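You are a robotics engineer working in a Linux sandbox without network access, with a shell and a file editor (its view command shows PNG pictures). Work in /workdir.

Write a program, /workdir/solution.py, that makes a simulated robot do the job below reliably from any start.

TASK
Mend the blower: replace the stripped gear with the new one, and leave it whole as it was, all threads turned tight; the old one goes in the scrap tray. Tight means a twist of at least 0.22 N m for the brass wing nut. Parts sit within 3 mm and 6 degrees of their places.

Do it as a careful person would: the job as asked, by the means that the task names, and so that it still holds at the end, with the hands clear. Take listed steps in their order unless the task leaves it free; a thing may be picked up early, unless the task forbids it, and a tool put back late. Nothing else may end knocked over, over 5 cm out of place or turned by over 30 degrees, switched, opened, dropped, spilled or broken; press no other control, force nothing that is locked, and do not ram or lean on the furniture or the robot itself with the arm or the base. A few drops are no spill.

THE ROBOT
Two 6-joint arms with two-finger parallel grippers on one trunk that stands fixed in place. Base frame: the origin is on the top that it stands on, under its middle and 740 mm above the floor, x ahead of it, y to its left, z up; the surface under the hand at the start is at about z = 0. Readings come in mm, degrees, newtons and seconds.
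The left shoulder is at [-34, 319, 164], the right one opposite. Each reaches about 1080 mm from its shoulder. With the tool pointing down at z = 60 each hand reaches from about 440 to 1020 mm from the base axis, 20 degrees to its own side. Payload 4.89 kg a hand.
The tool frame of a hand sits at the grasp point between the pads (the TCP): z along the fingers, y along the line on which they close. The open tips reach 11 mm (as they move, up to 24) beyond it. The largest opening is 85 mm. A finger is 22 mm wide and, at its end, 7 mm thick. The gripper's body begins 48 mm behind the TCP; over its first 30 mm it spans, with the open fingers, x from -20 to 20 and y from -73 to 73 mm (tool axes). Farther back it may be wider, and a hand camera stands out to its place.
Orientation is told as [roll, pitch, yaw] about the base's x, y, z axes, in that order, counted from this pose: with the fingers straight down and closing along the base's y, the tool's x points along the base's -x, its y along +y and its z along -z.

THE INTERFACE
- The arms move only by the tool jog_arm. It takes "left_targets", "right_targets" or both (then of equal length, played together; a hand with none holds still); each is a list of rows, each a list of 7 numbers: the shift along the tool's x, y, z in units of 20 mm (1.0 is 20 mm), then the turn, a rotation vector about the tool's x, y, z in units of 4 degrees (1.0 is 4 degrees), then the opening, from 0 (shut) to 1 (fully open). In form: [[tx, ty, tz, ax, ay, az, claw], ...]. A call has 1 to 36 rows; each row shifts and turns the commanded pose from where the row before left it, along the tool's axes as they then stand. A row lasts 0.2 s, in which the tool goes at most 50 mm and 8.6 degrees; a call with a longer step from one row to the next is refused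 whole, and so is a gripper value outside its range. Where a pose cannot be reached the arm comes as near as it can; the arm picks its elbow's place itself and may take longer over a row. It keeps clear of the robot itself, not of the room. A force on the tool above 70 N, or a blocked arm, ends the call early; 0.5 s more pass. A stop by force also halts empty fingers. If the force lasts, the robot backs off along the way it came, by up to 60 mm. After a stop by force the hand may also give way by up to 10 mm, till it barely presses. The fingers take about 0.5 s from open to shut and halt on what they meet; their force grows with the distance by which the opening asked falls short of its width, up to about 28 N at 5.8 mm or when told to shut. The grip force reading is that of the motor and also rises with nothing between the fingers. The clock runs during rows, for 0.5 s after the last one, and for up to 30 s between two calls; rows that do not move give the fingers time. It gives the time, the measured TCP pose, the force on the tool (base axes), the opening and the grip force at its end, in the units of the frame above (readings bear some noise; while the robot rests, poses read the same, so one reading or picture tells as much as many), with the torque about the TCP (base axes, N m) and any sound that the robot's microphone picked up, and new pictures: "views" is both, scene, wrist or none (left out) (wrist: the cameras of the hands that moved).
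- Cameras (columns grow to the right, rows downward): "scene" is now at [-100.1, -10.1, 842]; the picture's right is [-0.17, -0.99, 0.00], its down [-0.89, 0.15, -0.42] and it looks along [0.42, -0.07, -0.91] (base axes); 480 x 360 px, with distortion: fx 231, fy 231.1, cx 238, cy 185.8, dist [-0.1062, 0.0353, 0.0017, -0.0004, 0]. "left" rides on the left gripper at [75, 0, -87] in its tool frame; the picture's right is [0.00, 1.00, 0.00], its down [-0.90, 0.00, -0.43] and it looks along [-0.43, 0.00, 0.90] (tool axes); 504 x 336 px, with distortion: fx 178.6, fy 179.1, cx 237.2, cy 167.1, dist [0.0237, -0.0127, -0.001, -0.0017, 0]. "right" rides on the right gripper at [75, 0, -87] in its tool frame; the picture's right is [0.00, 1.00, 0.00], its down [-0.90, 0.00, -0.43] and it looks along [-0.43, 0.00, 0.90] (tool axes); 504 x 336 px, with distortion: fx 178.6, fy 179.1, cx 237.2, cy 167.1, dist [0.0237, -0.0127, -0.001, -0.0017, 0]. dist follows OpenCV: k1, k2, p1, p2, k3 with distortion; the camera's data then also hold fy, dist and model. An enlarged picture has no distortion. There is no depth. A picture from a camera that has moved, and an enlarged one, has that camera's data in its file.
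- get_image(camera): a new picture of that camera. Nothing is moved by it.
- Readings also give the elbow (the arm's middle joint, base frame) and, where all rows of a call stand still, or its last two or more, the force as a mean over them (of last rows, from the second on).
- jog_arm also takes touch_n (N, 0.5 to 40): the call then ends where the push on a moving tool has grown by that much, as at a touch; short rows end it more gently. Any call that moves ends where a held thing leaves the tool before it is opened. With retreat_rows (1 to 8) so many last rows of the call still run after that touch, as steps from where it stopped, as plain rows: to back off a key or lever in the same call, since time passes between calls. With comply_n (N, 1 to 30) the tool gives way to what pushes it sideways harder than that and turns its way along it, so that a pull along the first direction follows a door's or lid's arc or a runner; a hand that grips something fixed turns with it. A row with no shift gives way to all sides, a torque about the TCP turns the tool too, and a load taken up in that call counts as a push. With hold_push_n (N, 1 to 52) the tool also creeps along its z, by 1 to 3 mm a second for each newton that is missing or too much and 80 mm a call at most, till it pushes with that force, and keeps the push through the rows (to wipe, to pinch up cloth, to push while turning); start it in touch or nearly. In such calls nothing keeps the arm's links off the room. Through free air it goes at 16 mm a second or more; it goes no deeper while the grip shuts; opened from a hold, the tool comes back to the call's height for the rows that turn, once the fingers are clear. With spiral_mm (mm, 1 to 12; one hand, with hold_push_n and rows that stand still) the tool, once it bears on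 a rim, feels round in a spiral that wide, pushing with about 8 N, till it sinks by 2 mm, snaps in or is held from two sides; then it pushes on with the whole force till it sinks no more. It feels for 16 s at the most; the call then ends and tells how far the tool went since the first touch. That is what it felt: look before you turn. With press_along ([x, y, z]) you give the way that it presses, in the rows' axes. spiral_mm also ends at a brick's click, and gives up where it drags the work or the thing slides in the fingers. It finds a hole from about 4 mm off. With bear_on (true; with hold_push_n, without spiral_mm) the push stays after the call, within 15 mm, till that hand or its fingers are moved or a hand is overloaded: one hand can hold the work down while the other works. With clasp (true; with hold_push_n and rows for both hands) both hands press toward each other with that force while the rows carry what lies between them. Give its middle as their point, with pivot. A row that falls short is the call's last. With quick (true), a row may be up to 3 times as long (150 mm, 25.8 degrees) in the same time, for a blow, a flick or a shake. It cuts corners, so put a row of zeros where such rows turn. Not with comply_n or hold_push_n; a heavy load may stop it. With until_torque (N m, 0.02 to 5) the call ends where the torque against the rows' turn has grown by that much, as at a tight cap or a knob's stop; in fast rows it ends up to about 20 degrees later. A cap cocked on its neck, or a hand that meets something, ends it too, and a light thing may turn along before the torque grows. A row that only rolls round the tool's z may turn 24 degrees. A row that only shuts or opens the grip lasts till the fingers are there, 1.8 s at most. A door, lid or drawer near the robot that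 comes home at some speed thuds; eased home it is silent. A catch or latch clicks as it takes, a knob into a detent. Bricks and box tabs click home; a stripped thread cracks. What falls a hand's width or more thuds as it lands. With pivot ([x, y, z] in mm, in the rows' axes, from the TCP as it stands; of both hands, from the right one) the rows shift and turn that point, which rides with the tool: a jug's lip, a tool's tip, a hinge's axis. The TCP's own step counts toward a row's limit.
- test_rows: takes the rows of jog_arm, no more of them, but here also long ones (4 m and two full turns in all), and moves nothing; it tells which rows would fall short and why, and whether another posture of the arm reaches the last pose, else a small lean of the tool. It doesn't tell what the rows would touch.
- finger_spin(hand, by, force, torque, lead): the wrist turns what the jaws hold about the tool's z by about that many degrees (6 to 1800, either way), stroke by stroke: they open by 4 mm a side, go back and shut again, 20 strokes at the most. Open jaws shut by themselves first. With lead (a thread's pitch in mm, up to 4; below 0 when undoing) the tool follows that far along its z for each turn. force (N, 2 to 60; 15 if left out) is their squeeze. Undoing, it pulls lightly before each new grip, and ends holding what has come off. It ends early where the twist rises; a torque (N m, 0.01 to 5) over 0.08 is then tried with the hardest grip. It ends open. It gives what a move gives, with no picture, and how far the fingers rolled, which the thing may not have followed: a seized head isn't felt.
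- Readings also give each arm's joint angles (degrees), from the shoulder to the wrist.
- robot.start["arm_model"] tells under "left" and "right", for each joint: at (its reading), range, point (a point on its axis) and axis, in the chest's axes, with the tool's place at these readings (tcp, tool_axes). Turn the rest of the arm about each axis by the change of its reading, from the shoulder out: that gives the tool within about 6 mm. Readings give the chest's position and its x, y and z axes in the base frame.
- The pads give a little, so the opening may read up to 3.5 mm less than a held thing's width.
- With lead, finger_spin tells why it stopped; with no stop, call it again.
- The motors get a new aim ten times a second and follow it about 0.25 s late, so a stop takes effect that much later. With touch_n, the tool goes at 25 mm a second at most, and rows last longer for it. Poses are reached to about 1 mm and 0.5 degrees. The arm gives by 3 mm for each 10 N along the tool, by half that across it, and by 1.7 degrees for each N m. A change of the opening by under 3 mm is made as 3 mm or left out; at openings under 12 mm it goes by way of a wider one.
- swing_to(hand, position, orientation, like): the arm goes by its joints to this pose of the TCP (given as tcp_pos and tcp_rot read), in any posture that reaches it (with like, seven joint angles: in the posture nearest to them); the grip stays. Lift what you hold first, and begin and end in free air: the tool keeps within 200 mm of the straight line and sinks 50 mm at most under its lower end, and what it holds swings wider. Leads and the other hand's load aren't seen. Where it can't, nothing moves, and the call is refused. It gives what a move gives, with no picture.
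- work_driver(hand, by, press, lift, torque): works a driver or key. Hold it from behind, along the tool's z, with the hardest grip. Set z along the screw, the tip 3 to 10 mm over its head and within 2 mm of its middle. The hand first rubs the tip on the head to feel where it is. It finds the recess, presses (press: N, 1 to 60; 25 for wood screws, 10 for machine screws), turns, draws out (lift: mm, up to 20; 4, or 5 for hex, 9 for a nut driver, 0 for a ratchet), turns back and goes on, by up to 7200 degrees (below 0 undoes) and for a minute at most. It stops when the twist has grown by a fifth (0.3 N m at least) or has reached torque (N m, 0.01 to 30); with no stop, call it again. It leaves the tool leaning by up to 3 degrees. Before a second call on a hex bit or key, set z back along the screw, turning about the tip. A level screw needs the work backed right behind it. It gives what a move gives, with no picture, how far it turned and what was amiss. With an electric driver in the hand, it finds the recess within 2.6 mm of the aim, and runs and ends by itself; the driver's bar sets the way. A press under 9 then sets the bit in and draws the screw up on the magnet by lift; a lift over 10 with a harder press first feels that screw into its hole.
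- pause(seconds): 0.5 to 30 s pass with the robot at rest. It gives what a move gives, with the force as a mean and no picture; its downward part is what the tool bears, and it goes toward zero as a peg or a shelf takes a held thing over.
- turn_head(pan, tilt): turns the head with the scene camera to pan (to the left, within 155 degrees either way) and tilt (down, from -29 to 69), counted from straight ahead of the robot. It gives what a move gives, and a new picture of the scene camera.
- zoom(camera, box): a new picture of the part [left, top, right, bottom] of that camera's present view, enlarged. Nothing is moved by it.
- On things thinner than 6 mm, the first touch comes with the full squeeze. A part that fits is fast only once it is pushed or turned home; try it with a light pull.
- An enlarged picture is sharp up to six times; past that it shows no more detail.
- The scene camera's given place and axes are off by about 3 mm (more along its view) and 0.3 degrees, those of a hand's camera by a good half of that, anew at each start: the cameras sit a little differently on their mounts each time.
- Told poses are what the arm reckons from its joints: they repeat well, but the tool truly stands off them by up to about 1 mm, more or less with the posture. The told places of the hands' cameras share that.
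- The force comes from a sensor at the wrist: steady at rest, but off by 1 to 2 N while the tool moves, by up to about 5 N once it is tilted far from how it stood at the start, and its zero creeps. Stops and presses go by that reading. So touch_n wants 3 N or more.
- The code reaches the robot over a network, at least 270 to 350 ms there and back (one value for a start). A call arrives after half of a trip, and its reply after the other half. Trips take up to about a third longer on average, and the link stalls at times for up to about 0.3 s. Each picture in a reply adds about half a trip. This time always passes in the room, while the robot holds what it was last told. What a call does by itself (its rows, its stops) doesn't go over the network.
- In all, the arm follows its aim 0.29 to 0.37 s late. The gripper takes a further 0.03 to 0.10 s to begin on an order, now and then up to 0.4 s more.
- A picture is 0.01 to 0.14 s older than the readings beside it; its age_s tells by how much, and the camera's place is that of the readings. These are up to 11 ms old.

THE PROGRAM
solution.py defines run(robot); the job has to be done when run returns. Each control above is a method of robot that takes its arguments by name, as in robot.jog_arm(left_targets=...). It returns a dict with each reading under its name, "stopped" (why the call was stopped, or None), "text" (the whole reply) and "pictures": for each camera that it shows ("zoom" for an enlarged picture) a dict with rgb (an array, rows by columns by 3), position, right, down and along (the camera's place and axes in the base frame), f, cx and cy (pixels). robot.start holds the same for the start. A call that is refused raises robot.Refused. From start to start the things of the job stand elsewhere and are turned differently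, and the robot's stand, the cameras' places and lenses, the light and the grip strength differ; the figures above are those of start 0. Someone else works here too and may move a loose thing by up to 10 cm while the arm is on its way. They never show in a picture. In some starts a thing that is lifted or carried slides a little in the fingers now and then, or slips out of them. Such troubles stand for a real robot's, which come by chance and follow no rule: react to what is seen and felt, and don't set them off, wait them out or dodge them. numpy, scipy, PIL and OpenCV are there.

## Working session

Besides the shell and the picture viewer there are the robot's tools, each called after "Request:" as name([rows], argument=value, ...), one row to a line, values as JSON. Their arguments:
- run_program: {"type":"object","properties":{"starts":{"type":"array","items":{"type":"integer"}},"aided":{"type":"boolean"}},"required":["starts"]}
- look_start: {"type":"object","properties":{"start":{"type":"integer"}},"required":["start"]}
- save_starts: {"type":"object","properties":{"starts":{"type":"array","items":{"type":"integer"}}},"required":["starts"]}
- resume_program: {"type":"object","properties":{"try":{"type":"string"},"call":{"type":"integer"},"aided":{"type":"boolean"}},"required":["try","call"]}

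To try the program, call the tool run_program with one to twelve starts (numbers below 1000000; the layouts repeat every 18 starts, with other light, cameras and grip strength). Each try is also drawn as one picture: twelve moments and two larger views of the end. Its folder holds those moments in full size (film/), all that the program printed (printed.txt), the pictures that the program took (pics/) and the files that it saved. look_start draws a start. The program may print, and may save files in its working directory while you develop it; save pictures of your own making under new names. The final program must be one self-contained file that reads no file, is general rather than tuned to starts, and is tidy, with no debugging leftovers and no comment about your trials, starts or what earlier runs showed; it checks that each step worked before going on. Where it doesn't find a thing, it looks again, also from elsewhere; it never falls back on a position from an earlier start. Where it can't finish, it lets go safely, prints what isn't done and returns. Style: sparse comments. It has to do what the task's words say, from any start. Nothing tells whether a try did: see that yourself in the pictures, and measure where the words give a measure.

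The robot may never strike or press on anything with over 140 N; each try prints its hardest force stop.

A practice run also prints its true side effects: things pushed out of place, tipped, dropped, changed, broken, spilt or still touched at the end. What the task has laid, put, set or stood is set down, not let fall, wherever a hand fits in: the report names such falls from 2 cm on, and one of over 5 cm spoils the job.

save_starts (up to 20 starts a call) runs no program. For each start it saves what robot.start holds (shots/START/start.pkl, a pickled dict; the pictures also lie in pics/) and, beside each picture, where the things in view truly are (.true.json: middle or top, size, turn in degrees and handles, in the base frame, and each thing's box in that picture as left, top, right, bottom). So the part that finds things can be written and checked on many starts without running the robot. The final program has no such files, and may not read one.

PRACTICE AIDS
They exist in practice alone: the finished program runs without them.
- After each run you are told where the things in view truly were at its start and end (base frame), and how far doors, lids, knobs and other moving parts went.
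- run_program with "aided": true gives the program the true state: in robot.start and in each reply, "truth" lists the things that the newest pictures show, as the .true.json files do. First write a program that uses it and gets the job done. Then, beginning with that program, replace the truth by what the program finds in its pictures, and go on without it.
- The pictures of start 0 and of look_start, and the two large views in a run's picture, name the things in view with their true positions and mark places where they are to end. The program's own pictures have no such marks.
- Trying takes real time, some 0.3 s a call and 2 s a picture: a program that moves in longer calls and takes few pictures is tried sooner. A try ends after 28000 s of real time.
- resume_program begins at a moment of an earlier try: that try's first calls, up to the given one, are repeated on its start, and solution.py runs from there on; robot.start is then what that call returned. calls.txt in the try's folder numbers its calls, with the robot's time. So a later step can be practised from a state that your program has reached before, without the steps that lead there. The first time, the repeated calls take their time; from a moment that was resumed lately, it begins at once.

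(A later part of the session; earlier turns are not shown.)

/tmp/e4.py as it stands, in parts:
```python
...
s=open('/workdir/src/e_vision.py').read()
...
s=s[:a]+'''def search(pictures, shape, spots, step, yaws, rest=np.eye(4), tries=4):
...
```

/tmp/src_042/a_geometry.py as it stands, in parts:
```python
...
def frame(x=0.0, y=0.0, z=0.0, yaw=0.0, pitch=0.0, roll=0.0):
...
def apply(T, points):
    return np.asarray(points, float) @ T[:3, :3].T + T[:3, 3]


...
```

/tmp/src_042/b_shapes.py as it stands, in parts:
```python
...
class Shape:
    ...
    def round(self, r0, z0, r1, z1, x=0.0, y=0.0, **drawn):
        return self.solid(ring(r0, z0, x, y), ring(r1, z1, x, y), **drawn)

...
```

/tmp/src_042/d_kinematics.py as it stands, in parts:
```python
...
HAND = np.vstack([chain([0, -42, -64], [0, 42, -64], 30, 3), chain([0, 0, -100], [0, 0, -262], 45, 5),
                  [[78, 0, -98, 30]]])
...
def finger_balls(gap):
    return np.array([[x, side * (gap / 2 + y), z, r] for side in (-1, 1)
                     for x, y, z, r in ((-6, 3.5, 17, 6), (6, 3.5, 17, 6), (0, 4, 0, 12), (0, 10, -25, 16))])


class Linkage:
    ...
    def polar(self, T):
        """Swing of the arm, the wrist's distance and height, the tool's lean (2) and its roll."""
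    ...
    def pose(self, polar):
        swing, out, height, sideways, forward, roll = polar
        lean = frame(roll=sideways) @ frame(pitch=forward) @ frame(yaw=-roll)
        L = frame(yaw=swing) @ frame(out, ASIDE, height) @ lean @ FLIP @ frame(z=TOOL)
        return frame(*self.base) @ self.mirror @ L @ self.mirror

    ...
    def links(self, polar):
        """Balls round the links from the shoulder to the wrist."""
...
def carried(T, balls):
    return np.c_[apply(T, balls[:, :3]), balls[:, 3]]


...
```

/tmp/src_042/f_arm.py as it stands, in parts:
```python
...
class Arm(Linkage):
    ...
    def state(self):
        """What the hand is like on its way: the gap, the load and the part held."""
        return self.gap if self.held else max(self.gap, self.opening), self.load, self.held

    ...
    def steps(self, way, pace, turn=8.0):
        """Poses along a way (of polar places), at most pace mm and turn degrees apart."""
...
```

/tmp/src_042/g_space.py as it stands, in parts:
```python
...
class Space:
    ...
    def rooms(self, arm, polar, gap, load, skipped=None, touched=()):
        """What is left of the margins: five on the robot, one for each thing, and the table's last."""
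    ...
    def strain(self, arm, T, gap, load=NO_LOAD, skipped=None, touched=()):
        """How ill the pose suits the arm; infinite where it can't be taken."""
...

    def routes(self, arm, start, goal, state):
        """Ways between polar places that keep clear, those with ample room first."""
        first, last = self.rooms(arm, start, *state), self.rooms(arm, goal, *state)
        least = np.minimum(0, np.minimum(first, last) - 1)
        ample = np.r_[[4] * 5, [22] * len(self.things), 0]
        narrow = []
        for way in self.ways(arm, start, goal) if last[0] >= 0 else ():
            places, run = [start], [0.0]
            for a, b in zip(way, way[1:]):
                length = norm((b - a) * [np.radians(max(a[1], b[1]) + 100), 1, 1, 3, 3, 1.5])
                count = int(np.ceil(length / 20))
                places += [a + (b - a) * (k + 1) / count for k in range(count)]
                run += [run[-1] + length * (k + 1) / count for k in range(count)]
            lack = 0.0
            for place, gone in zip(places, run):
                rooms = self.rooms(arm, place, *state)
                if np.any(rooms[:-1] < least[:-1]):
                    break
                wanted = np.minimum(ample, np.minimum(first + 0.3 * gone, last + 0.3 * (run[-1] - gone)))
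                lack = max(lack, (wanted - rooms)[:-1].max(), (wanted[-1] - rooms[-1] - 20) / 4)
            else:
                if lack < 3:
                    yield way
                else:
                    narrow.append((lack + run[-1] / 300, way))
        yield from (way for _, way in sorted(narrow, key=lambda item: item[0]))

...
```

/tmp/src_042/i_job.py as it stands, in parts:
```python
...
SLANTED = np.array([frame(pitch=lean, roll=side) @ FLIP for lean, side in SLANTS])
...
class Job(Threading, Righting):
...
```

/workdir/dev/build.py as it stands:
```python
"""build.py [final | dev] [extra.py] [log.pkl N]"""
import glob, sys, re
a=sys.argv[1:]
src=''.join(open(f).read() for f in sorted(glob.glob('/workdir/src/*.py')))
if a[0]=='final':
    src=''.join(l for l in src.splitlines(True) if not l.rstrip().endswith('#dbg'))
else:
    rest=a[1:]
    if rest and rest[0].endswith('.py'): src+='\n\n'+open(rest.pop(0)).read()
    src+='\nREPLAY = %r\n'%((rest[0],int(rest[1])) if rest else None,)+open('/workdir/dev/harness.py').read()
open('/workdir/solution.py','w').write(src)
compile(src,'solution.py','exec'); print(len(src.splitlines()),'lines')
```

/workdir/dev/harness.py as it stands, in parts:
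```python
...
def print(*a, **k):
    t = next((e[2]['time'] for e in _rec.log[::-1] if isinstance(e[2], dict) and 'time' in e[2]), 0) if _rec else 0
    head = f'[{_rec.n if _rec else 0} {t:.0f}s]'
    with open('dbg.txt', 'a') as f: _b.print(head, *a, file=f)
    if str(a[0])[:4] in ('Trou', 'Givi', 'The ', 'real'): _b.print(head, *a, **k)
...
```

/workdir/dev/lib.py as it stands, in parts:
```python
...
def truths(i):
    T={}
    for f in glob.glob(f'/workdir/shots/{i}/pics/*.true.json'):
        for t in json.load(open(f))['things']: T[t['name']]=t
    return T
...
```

View /tmp/m.png

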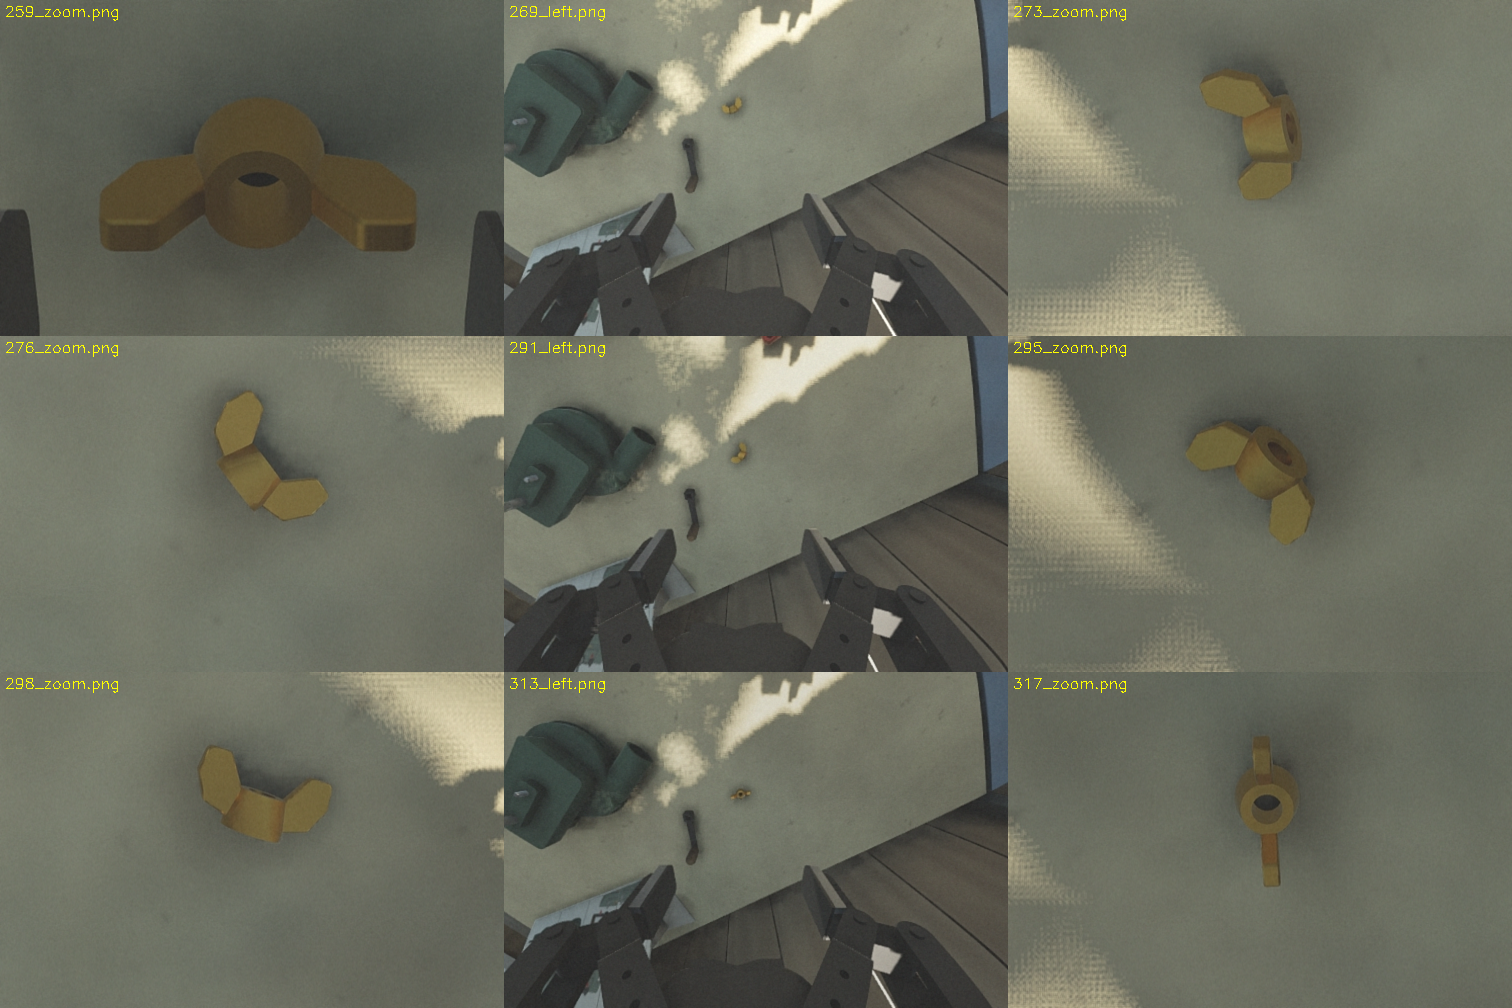

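```bash
cd /workdir; python dev/build.py final; python dev/lint.py; cp solution.py /tmp/final_043a.py; python dev/build.py dev
```

```text
2081 lines
longest line 122 over 125: 0
["print(f'Trouble: {trouble}.')", "print('The blower is mended.')", 'print(f\'Giving up, as {trouble}. Not done: {", ".join(step[0] for step in steps)}.\')', "print(f'The hands are not parked, as {trouble}.')"]
2161 lines
```

Request:
run_program(starts=[365,367])

```text
start 365: the program ran to its end; ended at 991 s after 400 calls; force stops 0; side effects: none; picture: runs/043_start365/film.png
truly, at the start (base frame, mm): blower housing middle [207.0, 125.0, 58.0], turned -67.0 degrees; new gear middle [272.0, -359.0, 13.0], turned -93.0 degrees; gear cover middle [216.0, 87.0, 92.0], turned -67.0 degrees; hand crank middle [248.0, 13.0, 153.0], turned -67.0 degrees; brass wing nut middle [208.0, 105.0, 113.0], turned -67.0 degrees; scrap tray top [277.0, 370.0, 4.0], turned -90.0 degrees; leaflet middle [575.0, -353.0, 133.0], turned -94.0 degrees
truly, at the end (base frame, mm): blower housing middle [208.0, 125.0, 58.0], turned -67.0 degrees; crank wheel middle [231.0, 52.0, 97.0], turned -67.0 degrees; gear cover middle [217.0, 87.0, 92.0], turned -67.0 degrees; hand crank middle [248.0, 12.0, 153.0], turned -67.0 degrees; brass wing nut middle [209.0, 105.0, 112.0], turned -104.0 degrees; stripped gear middle [277.0, 393.0, 17.0], turned -115.0 degrees; scrap tray top [277.0, 370.0, 4.0], turned -90.0 degrees
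[119 272s] Trouble: the cover has slipped out.
[177 411s] Trouble: the new gear has slipped out.
[333 782s] Trouble: the crank has slipped out.
[398 983s] The blower is mended.
[400 991s] real 1334 cpu 154

start 367: the program ran to its end; ended at 1040 s after 376 calls; force stops 0; side effects: none; picture: runs/043_start367/film.png
truly, at the start (base frame, mm): blower housing middle [197.0, -184.0, 58.0], turned -77.0 degrees; new gear middle [265.0, -528.0, 13.0], turned -92.0 degrees; gear cover middle [199.0, -222.0, 92.0], turned -77.0 degrees; hand crank middle [217.0, -301.0, 153.0], turned -77.0 degrees; brass wing nut middle [194.0, -203.0, 113.0], turned -77.0 degrees; scrap tray top [177.0, 270.0, 4.0], turned -90.0 degrees; leaflet middle [500.0, -444.0, 133.0], turned -98.0 degrees
truly, at the end (base frame, mm): blower housing middle [197.0, -184.0, 58.0], turned -77.0 degrees; crank wheel middle [207.0, -259.0, 97.0], turned -77.0 degrees; gear cover middle [198.0, -223.0, 92.0], turned -77.0 degrees; hand crank middle [216.0, -301.0, 153.0], turned -77.0 degrees; brass wing nut middle [194.0, -203.0, 112.0], turned -113.0 degrees; stripped gear middle [178.0, 269.0, 17.0], turned -110.0 degrees; scrap tray top [177.0, 270.0, 4.0], turned -90.0 degrees
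[302 718s] Trouble: the crank has slipped out.
[374 1033s] The blower is mended.
[376 1039s] real 1368 cpu 208
```

```bash
cd /workdir; cat > solution.py <<'EOF'
def run(robot):
    print(robot.start['stopped'])
    print(robot.start['text'])
EOF
sed -n 72,88p src/c_parts.py; sed -n 176,203p src/c_parts.py
```

```text
    return shape.solid(mouth, mouth + [103, 0, 0], top=None)


def fingertip(gap):
    """How far the tips reach beyond the TCP."""
    return 11 + 57.15 * (np.sqrt(1 - ((gap / 2 - 5.2) / 57.15) ** 2) - 0.757)


def gripper_shape(gap):
    """What the gripper hides from its camera, in the tool's frame."""
    y, tip = gap / 2, fingertip(gap)
    finger = Shape().box(-11, 11, y, y + 7, tip - 38, tip)
    finger.solid(outline(-8, 8, y + 5, y + 14, tip - 15), outline(-14, 14, y + 2, y + 24, tip - 44))
    finger.solid(outline(-14, 14, y + 2, y + 30, tip - 42), outline(-20, 20, 5, 73, -70))
    return Shape().box(-38, 38, -42, 42, -140, -62).add(finger).add(finger, frame(yaw=180))


def make_gear(name, colour, clarity):
    return Part(name, gear_shape(), [[-23, 23, -23, 23, 0, 25]], colour, 20, seat=frame(z=54), draw=62,
                grip=(0, 0, 14), width=24, opening=42, turns=range(0, 360, 20),
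                balls=np.c_[ring(14, 12, n=6), np.full(6, 12)],
                sites=[(0, 0, 7), (0, 0, 18)], rolls=(90, 132, 180), tumbles=attitudes(13, 20, 180), clarity=clarity)


def make_cover():
    # It is pushed on next to the shaft, lest it jam, but drawn off where slipping fingers can't catch the shaft.
    return Part('cover', cover_shape(), [[-66, 106, -48, 48, 0, 4], [-17, 73, -13, 13, 4, 20]], 'green', 360,
                seat=frame(z=82), draw=59, grip=(45, 0, 6.5), pull=(24, 0, 6.5), width=26, opening=47, turns=(0, 180),
                balls=np.vstack([chain([-52, y, 8], [92, y, 8], 18, 6) for y in (-32, 32)]),
                sites=[(22, 0, 12), (22, 0, 20), (42, 0, 20), (2, 0, 20), (58, 0, 20)], rolls=(),
                tumbles=attitudes(9, 360, 45), clarity=0.65, spread=50)


def make_nut():
    return Part('wing nut', nut_shape(), [[-21, 21, -9, 9, 0, 21]], 'gold', 180, seat=frame(z=110), draw=6,
                grip=(0, 0, 4.5), width=41.6, opening=52, turns=(90, 270), balls=chain([-12, 0, 11], [12, 0, 11], 11, 2),
                sites=[(0, 0, 8), (0, 0, 16)], rolls=(-105, 180), tumbles=attitudes(22, 180, 180), clarity=0.65)


def make_crank():
    return Part('crank', crank_shape(), [[-10, 92, -10, 10, 0, 18], [72, 95, -12, 12, 0, 62]], 'brown', 360,
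                seat=frame(SHAFT, 0, 124.7), draw=16, grip=(0, 0, 2.5), width=19.9, opening=44, turns=(0, 180),
                balls=np.vstack([chain([0, 0, 11], [84, 0, 11], 12, 6), chain([84, 0, 30], [84, 0, 52], 13, 2)]),
                sites=[(83.4, 0, 38), (45, 0, 11), (0, 0, 9)], rolls=(90, -90), tumbles=attitudes(15, 360, 180),
                clarity=0.65, rest=frame(z=0.8, pitch=5.3))
```

Request:
resume_program(try="042_start367", call=265)

```text
start 367: the program ran to its end; ended at 651 s after 0 calls; force stops 1, the hardest at 70 N; side effects: none; picture: runs/044_start367/film.png
truly, at the start (base frame, mm): blower housing middle [197.0, -184.0, 58.0], turned -77.0 degrees; new gear middle [265.0, -528.0, 13.0], turned -92.0 degrees; gear cover middle [199.0, -222.0, 92.0], turned -77.0 degrees; hand crank middle [217.0, -301.0, 153.0], turned -77.0 degrees; brass wing nut middle [194.0, -203.0, 113.0], turned -77.0 degrees; scrap tray top [177.0, 270.0, 4.0], turned -90.0 degrees; leaflet middle [500.0, -444.0, 133.0], turned -98.0 degrees
truly, at the end (base frame, mm): blower housing middle [197.0, -184.0, 58.0], turned -77.0 degrees; new gear middle [194.0, -203.0, 67.0], turned -77.0 degrees; crank wheel middle [207.0, -259.0, 97.0], turned -78.0 degrees; gear cover middle [198.0, -223.0, 92.0], turned -77.0 degrees; hand crank middle [400.0, -81.0, 28.0], turned -30.0 degrees; brass wing nut middle [381.0, 60.0, 11.0], turned 72.0 degrees; stripped gear middle [177.0, 271.0, 17.0], turned -110.0 degrees; scrap tray middle [177.0, 270.0, 12.0], turned -90.0 degrees
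None
time: 651.3
left_tcp_pos: [364.5, 69.4, 23.2]
left_tcp_rot: [0.0, -45.2, -29.9]
left_ft_force: [0.7, -1.3, 0.8]
left_mean force: [0.58, -1.6, 1.12]
left_moment: [0.17, 0.16, 0.1]
left_finger_gap: 52.6
left_gripper_force: 0.1
left_joint angles: [33.7, 34.7, 0.0, 150.6, 230.5, 92.7, 2.7]
left_elbow: [258.1, 280.1, 513.1]
right_tcp_pos: [33.7, -252.9, 684.7]
right_tcp_rot: [-0.2, -0.1, 44.6]
right_ft_force: [0.2, -0.5, 0.1]
right_mean force: [0.03, -0.52, 0.03]
right_moment: [0.06, 0.02, -0.02]
right_finger_gap: 42.5
right_gripper_force: 0.1
right_joint angles: [47.1, -19.9, 0.0, 42.1, 22.3, 90.2, 2.4]
right_elbow: [-42.9, -520.9, 563.9]
left joints allow a turn about the tool's z of: [170.0, -170.0]
chest position: [-0.0, -0.0, 163.9]
chest axes: [[1.0, 0.0, 0.0], [0.0, 1.0, 0.0], [0.0, 0.0, 1.0]]
head pan, tilt: [0.0, 65.9]
stops so far: 1, the hardest at 70 N
```

```bash
cd /workdir; cp /tmp/final_043a.py solution.py
```

```text
(no output)
```

```bash
cd /workdir; cat > solution.py <<'EOF'
def run(robot):
    print(robot.start['stopped'])
    print(robot.start['text'])
    robot.get_image(camera='scene')
    robot.get_image(camera='left')
EOF
```

```text
(no output)
```

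Request:
resume_program(try="042_start367", call=244)

```text
start 367: the program ran to its end; ended at 581 s after 2 calls; force stops 1, the hardest at 70 N; side effects: blower nut is still touched; picture: runs/045_start367/film.png
truly, at the start (base frame, mm): blower housing middle [197.0, -184.0, 58.0], turned -77.0 degrees; new gear middle [265.0, -528.0, 13.0], turned -92.0 degrees; gear cover middle [199.0, -222.0, 92.0], turned -77.0 degrees; hand crank middle [217.0, -301.0, 153.0], turned -77.0 degrees; brass wing nut middle [194.0, -203.0, 113.0], turned -77.0 degrees; scrap tray top [177.0, 270.0, 4.0], turned -90.0 degrees; leaflet middle [500.0, -444.0, 133.0], turned -98.0 degrees
truly, at the end (base frame, mm): blower housing middle [197.0, -184.0, 58.0], turned -77.0 degrees; crank wheel middle [207.0, -259.0, 97.0], turned -78.0 degrees; gear cover middle [198.0, -223.0, 92.0], turned -77.0 degrees; hand crank middle [400.0, -81.0, 28.0], turned -30.0 degrees; brass wing nut middle [347.0, 79.0, 8.0], turned -63.0 degrees; stripped gear middle [177.0, 271.0, 17.0], turned -110.0 degrees; scrap tray top [177.0, 270.0, 4.0], turned -90.0 degrees; scrap tray middle [177.0, 270.0, 12.0], turned -90.0 degrees
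stopped in row 10 (left hand): the force on the tool passed its limit at 70 N (the readings are from after the stop); the commanded pose is now the measured one
time: 579.6
left_tcp_pos: [356.7, 71.0, 39.7]
left_tcp_rot: [19.5, 8.2, -12.1]
left_ft_force: [-0.4, -1.3, 8.9]
left_moment: [0.02, -0.09, -0.04]
left_finger_gap: 0.0
left_gripper_force: 26.1
left_joint angles: [39.9, 19.1, 0.0, 114.7, 117.5, 103.5, 28.3]
left_elbow: [163.1, 324.9, 566.1]
right_tcp_pos: [33.7, -252.9, 684.8]
right_tcp_rot: [-0.2, -0.1, 44.6]
right_ft_force: [0.1, -0.3, -0.1]
right_moment: [0.04, -0.01, -0.01]
right_finger_gap: 42.5
right_gripper_force: 0.0
right_joint angles: [47.0, -19.9, 0.0, 42.1, 22.3, 90.2, 2.4]
right_elbow: [-44.0, -521.0, 563.9]
left joints allow a turn about the tool's z of: [200.0, -140.0]
chest position: [-0.0, -0.0, 163.9]
chest axes: [[1.0, 0.0, 0.0001], [0.0, 1.0, 0.0], [-0.0001, 0.0, 1.0]]
head pan, tilt: [0.0, 65.9]
stops so far: 1, the hardest at 70 N
stopped in row 10 (left hand): the force on the tool passed its limit at 70 N (the readings are from after the stop); the commanded pose is now the measured one
```

```bash
cd /workdir; cp /tmp/final_043a.py solution.py; ls runs/045_start367/pics; cat src/d_kinematics.py
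```

```text
290_scene.json
290_scene.png
291_left.json
291_left.png


# ---------------------------------------------------------------- the arms' geometry

UPPER, FORE, WRIST, ASIDE, TOOL = 425.0, 392.0, 100.0, 134.0, 242.1
JOINTS = np.array([[-165, 165], [-90, 107], [20, 155], [-60, 265], [-172, 172]])
MAST = np.vstack([chain([0, 0, 0], [0, 0, 170], 48, 4), chain([-25, 0, 200], [-190, 0, 850], 35, 12),
                  chain([-110, -30, 850], [-110, 30, 850], 60, 2)])
HAND = np.vstack([chain([0, -42, -64], [0, 42, -64], 30, 3), chain([0, 0, -100], [0, 0, -262], 45, 5),
                  [[78, 0, -98, 30]]])
NO_LOAD = np.zeros((0, 4))


def finger_balls(gap):
    return np.array([[x, side * (gap / 2 + y), z, r] for side in (-1, 1)
                     for x, y, z, r in ((-6, 3.5, 17, 6), (6, 3.5, 17, 6), (0, 4, 0, 12), (0, 10, -25, 16))])


class Linkage:
    """One arm in its elbow-up posture. The left arm is the mirror image of the right."""

    def __init__(self, base):
        self.base = np.array(base, float)
        self.side = -np.sign(base[1])
        self.mirror = np.diag([1.0, self.side, 1.0, 1.0])
        self.foot = chain([*base[:2], 20], self.base, 72, 4)

    def local(self, T):
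        return self.mirror @ frame(*-self.base) @ T @ self.mirror

    def polar(self, T):
        """Swing of the arm, the wrist's distance and height, the tool's lean (2) and its roll."""
        L = self.local(T)
        centre = L[:3, 3] - TOOL * L[:3, 2]
        radius = max(np.hypot(*centre[:2]), ASIDE + 1e-3)
        swing = wrap(np.degrees(np.arctan2(centre[1], centre[0]) - np.arcsin(ASIDE / radius)))
        R = (frame(yaw=-swing) @ L @ FLIP)[:3, :3]
        sideways, forward, turn = Rotation.from_matrix(R).as_euler('XYZ', degrees=True)[[0, 1, 2]]
        return np.array([swing, np.sqrt(radius ** 2 - ASIDE ** 2), centre[2], sideways, forward, -turn])

    def pose(self, polar):
        swing, out, height, sideways, forward, roll = polar
        lean = frame(roll=sideways) @ frame(pitch=forward) @ frame(yaw=-roll)
        L = frame(yaw=swing) @ frame(out, ASIDE, height) @ lean @ FLIP @ frame(z=TOOL)
        return frame(*self.base) @ self.mirror @ L @ self.mirror

    @staticmethod
    def posture(polar):
        """The angles of the joints that have limits, and the direction of the wrist's middle link."""
        swing, out, height, sideways, forward, roll = polar
        ahead = unit(np.cross([0, 1, 0], (frame(roll=sideways) @ frame(pitch=forward))[:3, 2]))
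        x, z = out - WRIST * ahead[0], height - WRIST * ahead[2]
        bend = np.arccos(np.clip((x * x + z * z - UPPER ** 2 - FORE ** 2) / (2 * UPPER * FORE), -1, 1))
        rise = np.arctan2(x, z) - np.arctan2(FORE * np.sin(bend), UPPER + FORE * np.cos(bend))
        return np.r_[swing, np.degrees([rise, bend, rise + bend + np.arctan2(ahead[2], ahead[0])]), roll], ahead

    def slack(self, polar):
        """How far (degrees) the joints are inside their limits."""
        angles = self.posture(polar)[0]
        return min((angles - JOINTS[:, 0]).min(), (JOINTS[:, 1] - angles).min())

    def links(self, polar):
        """Balls round the links from the shoulder to the wrist."""
        (swing, rise, *_), ahead = self.posture(polar)
        y, centre = np.array([0, 1.0, 0]), np.array([polar[1], ASIDE, polar[2]])
        elbow, wrist = UPPER * frame(pitch=rise)[:3, 2], centre - WRIST * ahead - ASIDE * y
        balls = np.vstack([chain(60 * y, 152 * y, 62, 3), chain(138 * y, elbow + 138 * y, 54, 8)[1:],
                           chain(elbow + 150 * y, elbow, 60, 3), chain(elbow, wrist, 42, 9)[1:],
                           chain(wrist + 45 * y, wrist + ASIDE * y, 44, 2),
                           chain(wrist + ASIDE * y - 18 * ahead, centre, 44, 3)])
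        balls[:, :3] = apply(frame(*self.base) @ self.mirror @ frame(yaw=swing), balls[:, :3])
        return balls

    def sweep(self, first, last):
        """Balls round what the shoulder's housing passes between two swings."""
        a = np.radians(np.linspace(first, last, 20))
        return [*self.base, 62] + 152 * np.c_[-np.sin(a), self.side * np.cos(a), np.zeros((20, 2))]


def carried(T, balls):
    return np.c_[apply(T, balls[:, :3]), balls[:, 3]]


def room_between(a, b):
    return float((cdist(a[:, :3], b[:, :3]) - a[:, None, 3] - b[None, :, 3]).min())
```

```bash
cd /workdir; python - <<'EOF'
p='src/g_space.py'; s=open(p).read()
old='''    def routes(self, arm, start, goal, state):
        """Ways between polar places that keep clear, those with ample room first."""
        first, last = self.rooms(arm, start, *state), self.rooms(arm, goal, *state)
        least = np.minimum(0, np.minimum(first, last) - 1)
'''
new='''    def routes(self, arm, start, goal, state):
        """Ways between polar places that keep clear, those with ample room first."""
        def height(polar):
            """Of the fingers and their load, which dip when the tool swings from one lean to another."""
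            balls = carried(arm.pose(polar), np.vstack([finger_balls(state[0]), state[1]]))
            return (balls[:, 2] - balls[:, 3]).min()

        first, last = self.rooms(arm, start, *state), self.rooms(arm, goal, *state)
        least, lowest = np.minimum(0, np.minimum(first, last) - 1), min(45, height(start), height(goal)) - 3
'''
assert old in s; s=s.replace(old,new)
old="                if np.any(rooms[:-1] < least[:-1]):\n"
new="                if np.any(rooms[:-1] < least[:-1]) or height(place) < lowest:\n"
assert old in s; s=s.replace(old,new)
open(p,'w').write(s)
EOF
cat > dev/t_dip.py <<'EOF'
import sys,glob
for _f in sorted(glob.glob(sys.argv[1]+'/*.py')): exec(compile(''.join(l for l in open(_f) if not l.rstrip().endswith('#dbg')), _f, 'exec'))
import pickle
class R:
    start=pickle.load(open('/workdir/shots/7/start.pkl','rb')); Refused=Exception
J=Job(R()); S=J.space
for a in J.arms:
    S.parked[a]=np.vstack([a.links(a.PARK),a.foot,carried(a.pose(a.PARK),HAND)])
rng=np.random.default_rng(0); lows=[]; none=0
load=carried(frame(z=15),J.nut.balls)
while len(lows)+none<300:
    arm=J.arms[rng.integers(2)]; c=np.array([rng.uniform(300,520),rng.uniform(-250,250)])
    T=[frame(*(c+rng.normal(0,40,2)),85+22,rng.uniform(0,360))@SLANTED[rng.integers(len(SLANTED))] for _ in range(2)]
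    if max(S.strain(arm,t,17,load) for t in T)==np.inf: continue
    way=next(S.routes(arm,arm.polar(T[0]),arm.polar(T[1]),(17,load,J.nut)),None)
    if way is None: none+=1; continue
    lows.append(min(apply(P,[0,0,24])[2] for P in arm.steps(way,10,3)))
print('no way',none,'lowest tips',np.round(np.percentile(lows,[0,2,10,50])))
EOF
python dev/t_dip.py /tmp/src_042 & python dev/t_dip.py src; wait; python dev/build.py final; python dev/lint.py
```

```text
no way 0 lowest tips [-31.   4.  28.  66.]
no way 0 lowest tips [58. 60. 65. 84.]
2086 lines
longest line 122 over 125: 0
["print(f'Trouble: {trouble}.')", "print('The blower is mended.')", 'print(f\'Giving up, as {trouble}. Not done: {", ".join(step[0] for step in steps)}.\')', "print(f'The hands are not parked, as {trouble}.')"]
```

```bash
cd /workdir/dev; timeout 200 python fuzz.py 0 1 2>&1 | tail -22
```

```text
(14, 0) ok 5s rows 991   
(15, 0) ok 3s rows 993   
(16, 0) ok 3s rows 930   
(17, 0) ok 4s rows 949   
(1, 1) ok 4s rows 969   
(0, 1) ok 6s rows 1242  ['NOTE pinch wing nut'] ['wing nut blower None', 'wing nut None None']
(2, 1) ok 7s rows 1293  ['NOTE pinch wing nut'] ['wing nut blower None', 'wing nut None None']
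(3, 1) ok 8s rows 1060   ['new gear blower None', 'new gear None (right, 60, 15, 61)']
(4, 1) ok 6s rows 980   
(5, 1) ok 7s rows 1067   
(6, 1) ok 6s rows 941   
(7, 1) ok 6s rows 1126   ['new gear blower None', 'new gear None (left, 340, -22, 128)']
(8, 1) ok 6s rows 1003   
(10, 1) ok 10s rows 1213   ['new gear blower None', 'new gear None (right, 20, 15, 80)']
(11, 1) ok 6s rows 1060   
(9, 1) ok 22s rows 1053   
(12, 1) ok 3s rows 976   
(13, 1) ok 5s rows 943   
(14, 1) ok 6s rows 882   
(15, 1) ok 5s rows 947   
(16, 1) ok 4s rows 972   
(17, 1) ok 4s rows 1011   
```

```bash
cd /workdir; ls -d runs/*_start* | sed 's/.*start//' | awk '$1%18==15' | tr '\n' ' '; echo; ls shots | tr '\n' ' '; echo; for d in $(ls -d runs/*_start* | awk -F'start' '$2%18==15'); do echo $d; ls $d; tail -3 $d/printed.txt; done; cd dev; python -c "
from lib import *
for i in range(18):
    T=truths(i); print(i,{k[:6]:(v.get('centre') or v.get('top'))[:2] for k,v in T.items() if k in ('blower housing','new gear','scrap tray')})"; cmp /workdir/solution.py <(cd /workdir; cat src/*.py | grep -v '#dbg$') && echo final
```

```text
33 195 195 249 303 285 
0 1 10 101 104 106 108 11 115 117 119 12 13 137 14 15 155 16 17 173 18 19 2 20 21 22 23 24 25 26 27 28 29 3 30 31 32 33 34 35 36 37 38 39 4 40 41 42 43 44 45 46 47 48 49 5 50 52 53 6 7 72 79 8 81 83 86 87 88 9 90 97 99 
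runs/014_start33
calls.txt
film
film.png
log.pkl
pics
printed.txt
solution.py
[18 30s] find scrap tray scene [294. 131.] 64 -> [295. 129.] -1 0.47
[19 30s] find new gear scene [ 278. -346.] 35 -> [ 280. -352.] 10 0.4
[21 30s] real 51 cpu 14
runs/015_start195
calls.txt
dbg.txt
film
film.png
log.pkl
pics
printed.txt
solution.py
[398 838s] Trouble: the wing nut does not get tight.
[398 838s] Giving up, as the wing nut does not get tight. Not done: tighten the wing nut, put on the crank.
[402 848s] real 1304 cpu 41
runs/016_start195
calls.txt
dbg.txt
film
film.png
log.pkl
pics
printed.txt
solution.py
[282 637s] The blower is mended.
[284 643s] real 1003 cpu 32
runs/027_start249
calls.txt
film
film.png
pics
printed.txt
solution.py
The blower is mended.
runs/030_start303
calls.txt
dbg.txt
film
film.png
log.pkl
pics
printed.txt
solution.py
[13 24s] real 38 cpu 8
runs/033_start285
calls.txt
dbg.txt
film
film.png
log.pkl
pics
printed.txt
solution.py
[275 689s] The blower is mended.
[277 695s] real 1334 cpu 32
0 {'blower': [225.0, -198.0], 'new ge': [290.0, -424.0], 'scrap ': [327.0, 320.0]}
1 {'blower': [307.0, -86.0], 'new ge': [419.0, -315.0], 'scrap ': [108.0, 77.0]}
2 {'blower': [378.0, 157.0], 'new ge': [259.0, -270.0], 'scrap ': [327.0, 420.0]}
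3 {'blower': [179.0, 20.0], 'new ge': [226.0, -452.0], 'scrap ': [227.0, 320.0]}
4 {'blower': [328.0, 147.0], 'new ge': [214.0, -368.0], 'scrap ': [327.0, 420.0]}
5 {'blower': [207.0, 125.0], 'new ge': [272.0, -359.0], 'scrap ': [277.0, 370.0]}
6 {'blower': [483.0, 159.0], 'new ge': [166.0, -286.0], 'scrap ': [327.0, 420.0]}
7 {'blower': [197.0, -184.0], 'new ge': [265.0, -528.0], 'scrap ': [177.0, 270.0]}
8 {'blower': [350.0, 173.0], 'new ge': [360.0, -306.0], 'scrap ': [277.0, 470.0]}
9 {'blower': [320.0, -241.0], 'new ge': [202.0, -371.0], 'scrap ': [277.0, 270.0]}
10 {'blower': [223.0, 28.0], 'scrap ': [177.0, 270.0]}
11 {'blower': [262.0, -263.0], 'new ge': [304.0, -390.0], 'scrap ': [204.0, 21.0]}
12 {'blower': [202.0, -135.0], 'new ge': [296.0, -378.0], 'scrap ': [277.0, 270.0]}
13 {'blower': [275.0, 140.0], 'new ge': [168.0, -340.0], 'scrap ': [277.0, 420.0]}
14 {'blower': [182.0, -194.0], 'new ge': [292.0, -302.0], 'scrap ': [277.0, 370.0]}
15 {'blower': [235.0, -116.0], 'new ge': [285.0, -354.0], 'scrap ': [296.0, 132.0]}
16 {'blower': [191.0, -200.0], 'new ge': [364.0, -338.0], 'scrap ': [272.0, 75.0]}
17 {'blower': [214.0, -70.0], 'new ge': [394.0, -208.0], 'scrap ': [14.0, 173.0]}
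final
```

```bash
cd /workdir; for n in 027 028 029 030 031 032 033 034 035 036 037 038 039; do echo $n $(ls -d runs/${n}_* | sed 's/.*start//'); done; cat runs/030_start303/printed.txt runs/033_start285/printed.txt; ls -la runs/033_start285 runs/033_start283 | head -24
```

```text
027 246 247 248 249 250 251 252 253 254 255 256 257
028 247 254
029 258 259 260 261 262 263 264 265 266 268 269
030 260 301 302 303 304 305 306 307 308 309 310 317
031 260 261 270 271 272 273 274 275 276 277 278 307
032 307
033 279 280 281 282 283 284 285 286 287 288 289 290
034 291 292 293 294 295 296 297 298 299 318 319 320
035 322 323 324 325 326 327 328 329 330 331 332
036 323 329
037 329 400 401 402 403 404 405 406 407 408 409 410
038 412 413 414 415 416 417 418 419 420 421 422 423
039 424 425 426 427 428 430 431 432 433 434 435 436
[13 24s] real 38 cpu 8
[275 689s] The blower is mended.
[277 695s] real 1334 cpu 32
runs/033_start283:
total 16456
drwxr-xr-x   4 agent agent     4096 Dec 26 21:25 .
drwxr-xr-x 268 agent agent    12288 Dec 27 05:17 ..
-rw-r--r--   1 agent agent     5700 Jan  1  1970 calls.txt
-rw-r--r--   1 agent agent    13552 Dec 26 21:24 dbg.txt
drwxr-xr-x   2 agent agent     4096 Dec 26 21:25 film
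-rw-r--r--   1 agent agent  1251788 Jan  1  1970 film.png
-rw-r--r--   1 agent agent 15433731 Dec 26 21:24 log.pkl
drwxr-xr-x   2 agent agent     4096 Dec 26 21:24 pics
-rw-r--r--   1 agent agent       61 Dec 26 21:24 printed.txt
-rw-r--r--   1 agent agent   104115 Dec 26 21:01 solution.py

runs/033_start285:
total 16372
drwxr-xr-x   4 agent agent     4096 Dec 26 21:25 .
drwxr-xr-x 268 agent agent    12288 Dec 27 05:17 ..
-rw-r--r--   1 agent agent     5264 Jan  1  1970 calls.txt
-rw-r--r--   1 agent agent    12083 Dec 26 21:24 dbg.txt
drwxr-xr-x   2 agent agent     4096 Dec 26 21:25 film
-rw-r--r--   1 agent agent  1252259 Jan  1  1970 film.png
-rw-r--r--   1 agent agent 15354838 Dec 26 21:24 log.pkl
drwxr-xr-x   2 agent agent     4096 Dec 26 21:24 pics
-rw-r--r--   1 agent agent       61 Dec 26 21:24 printed.txt
```

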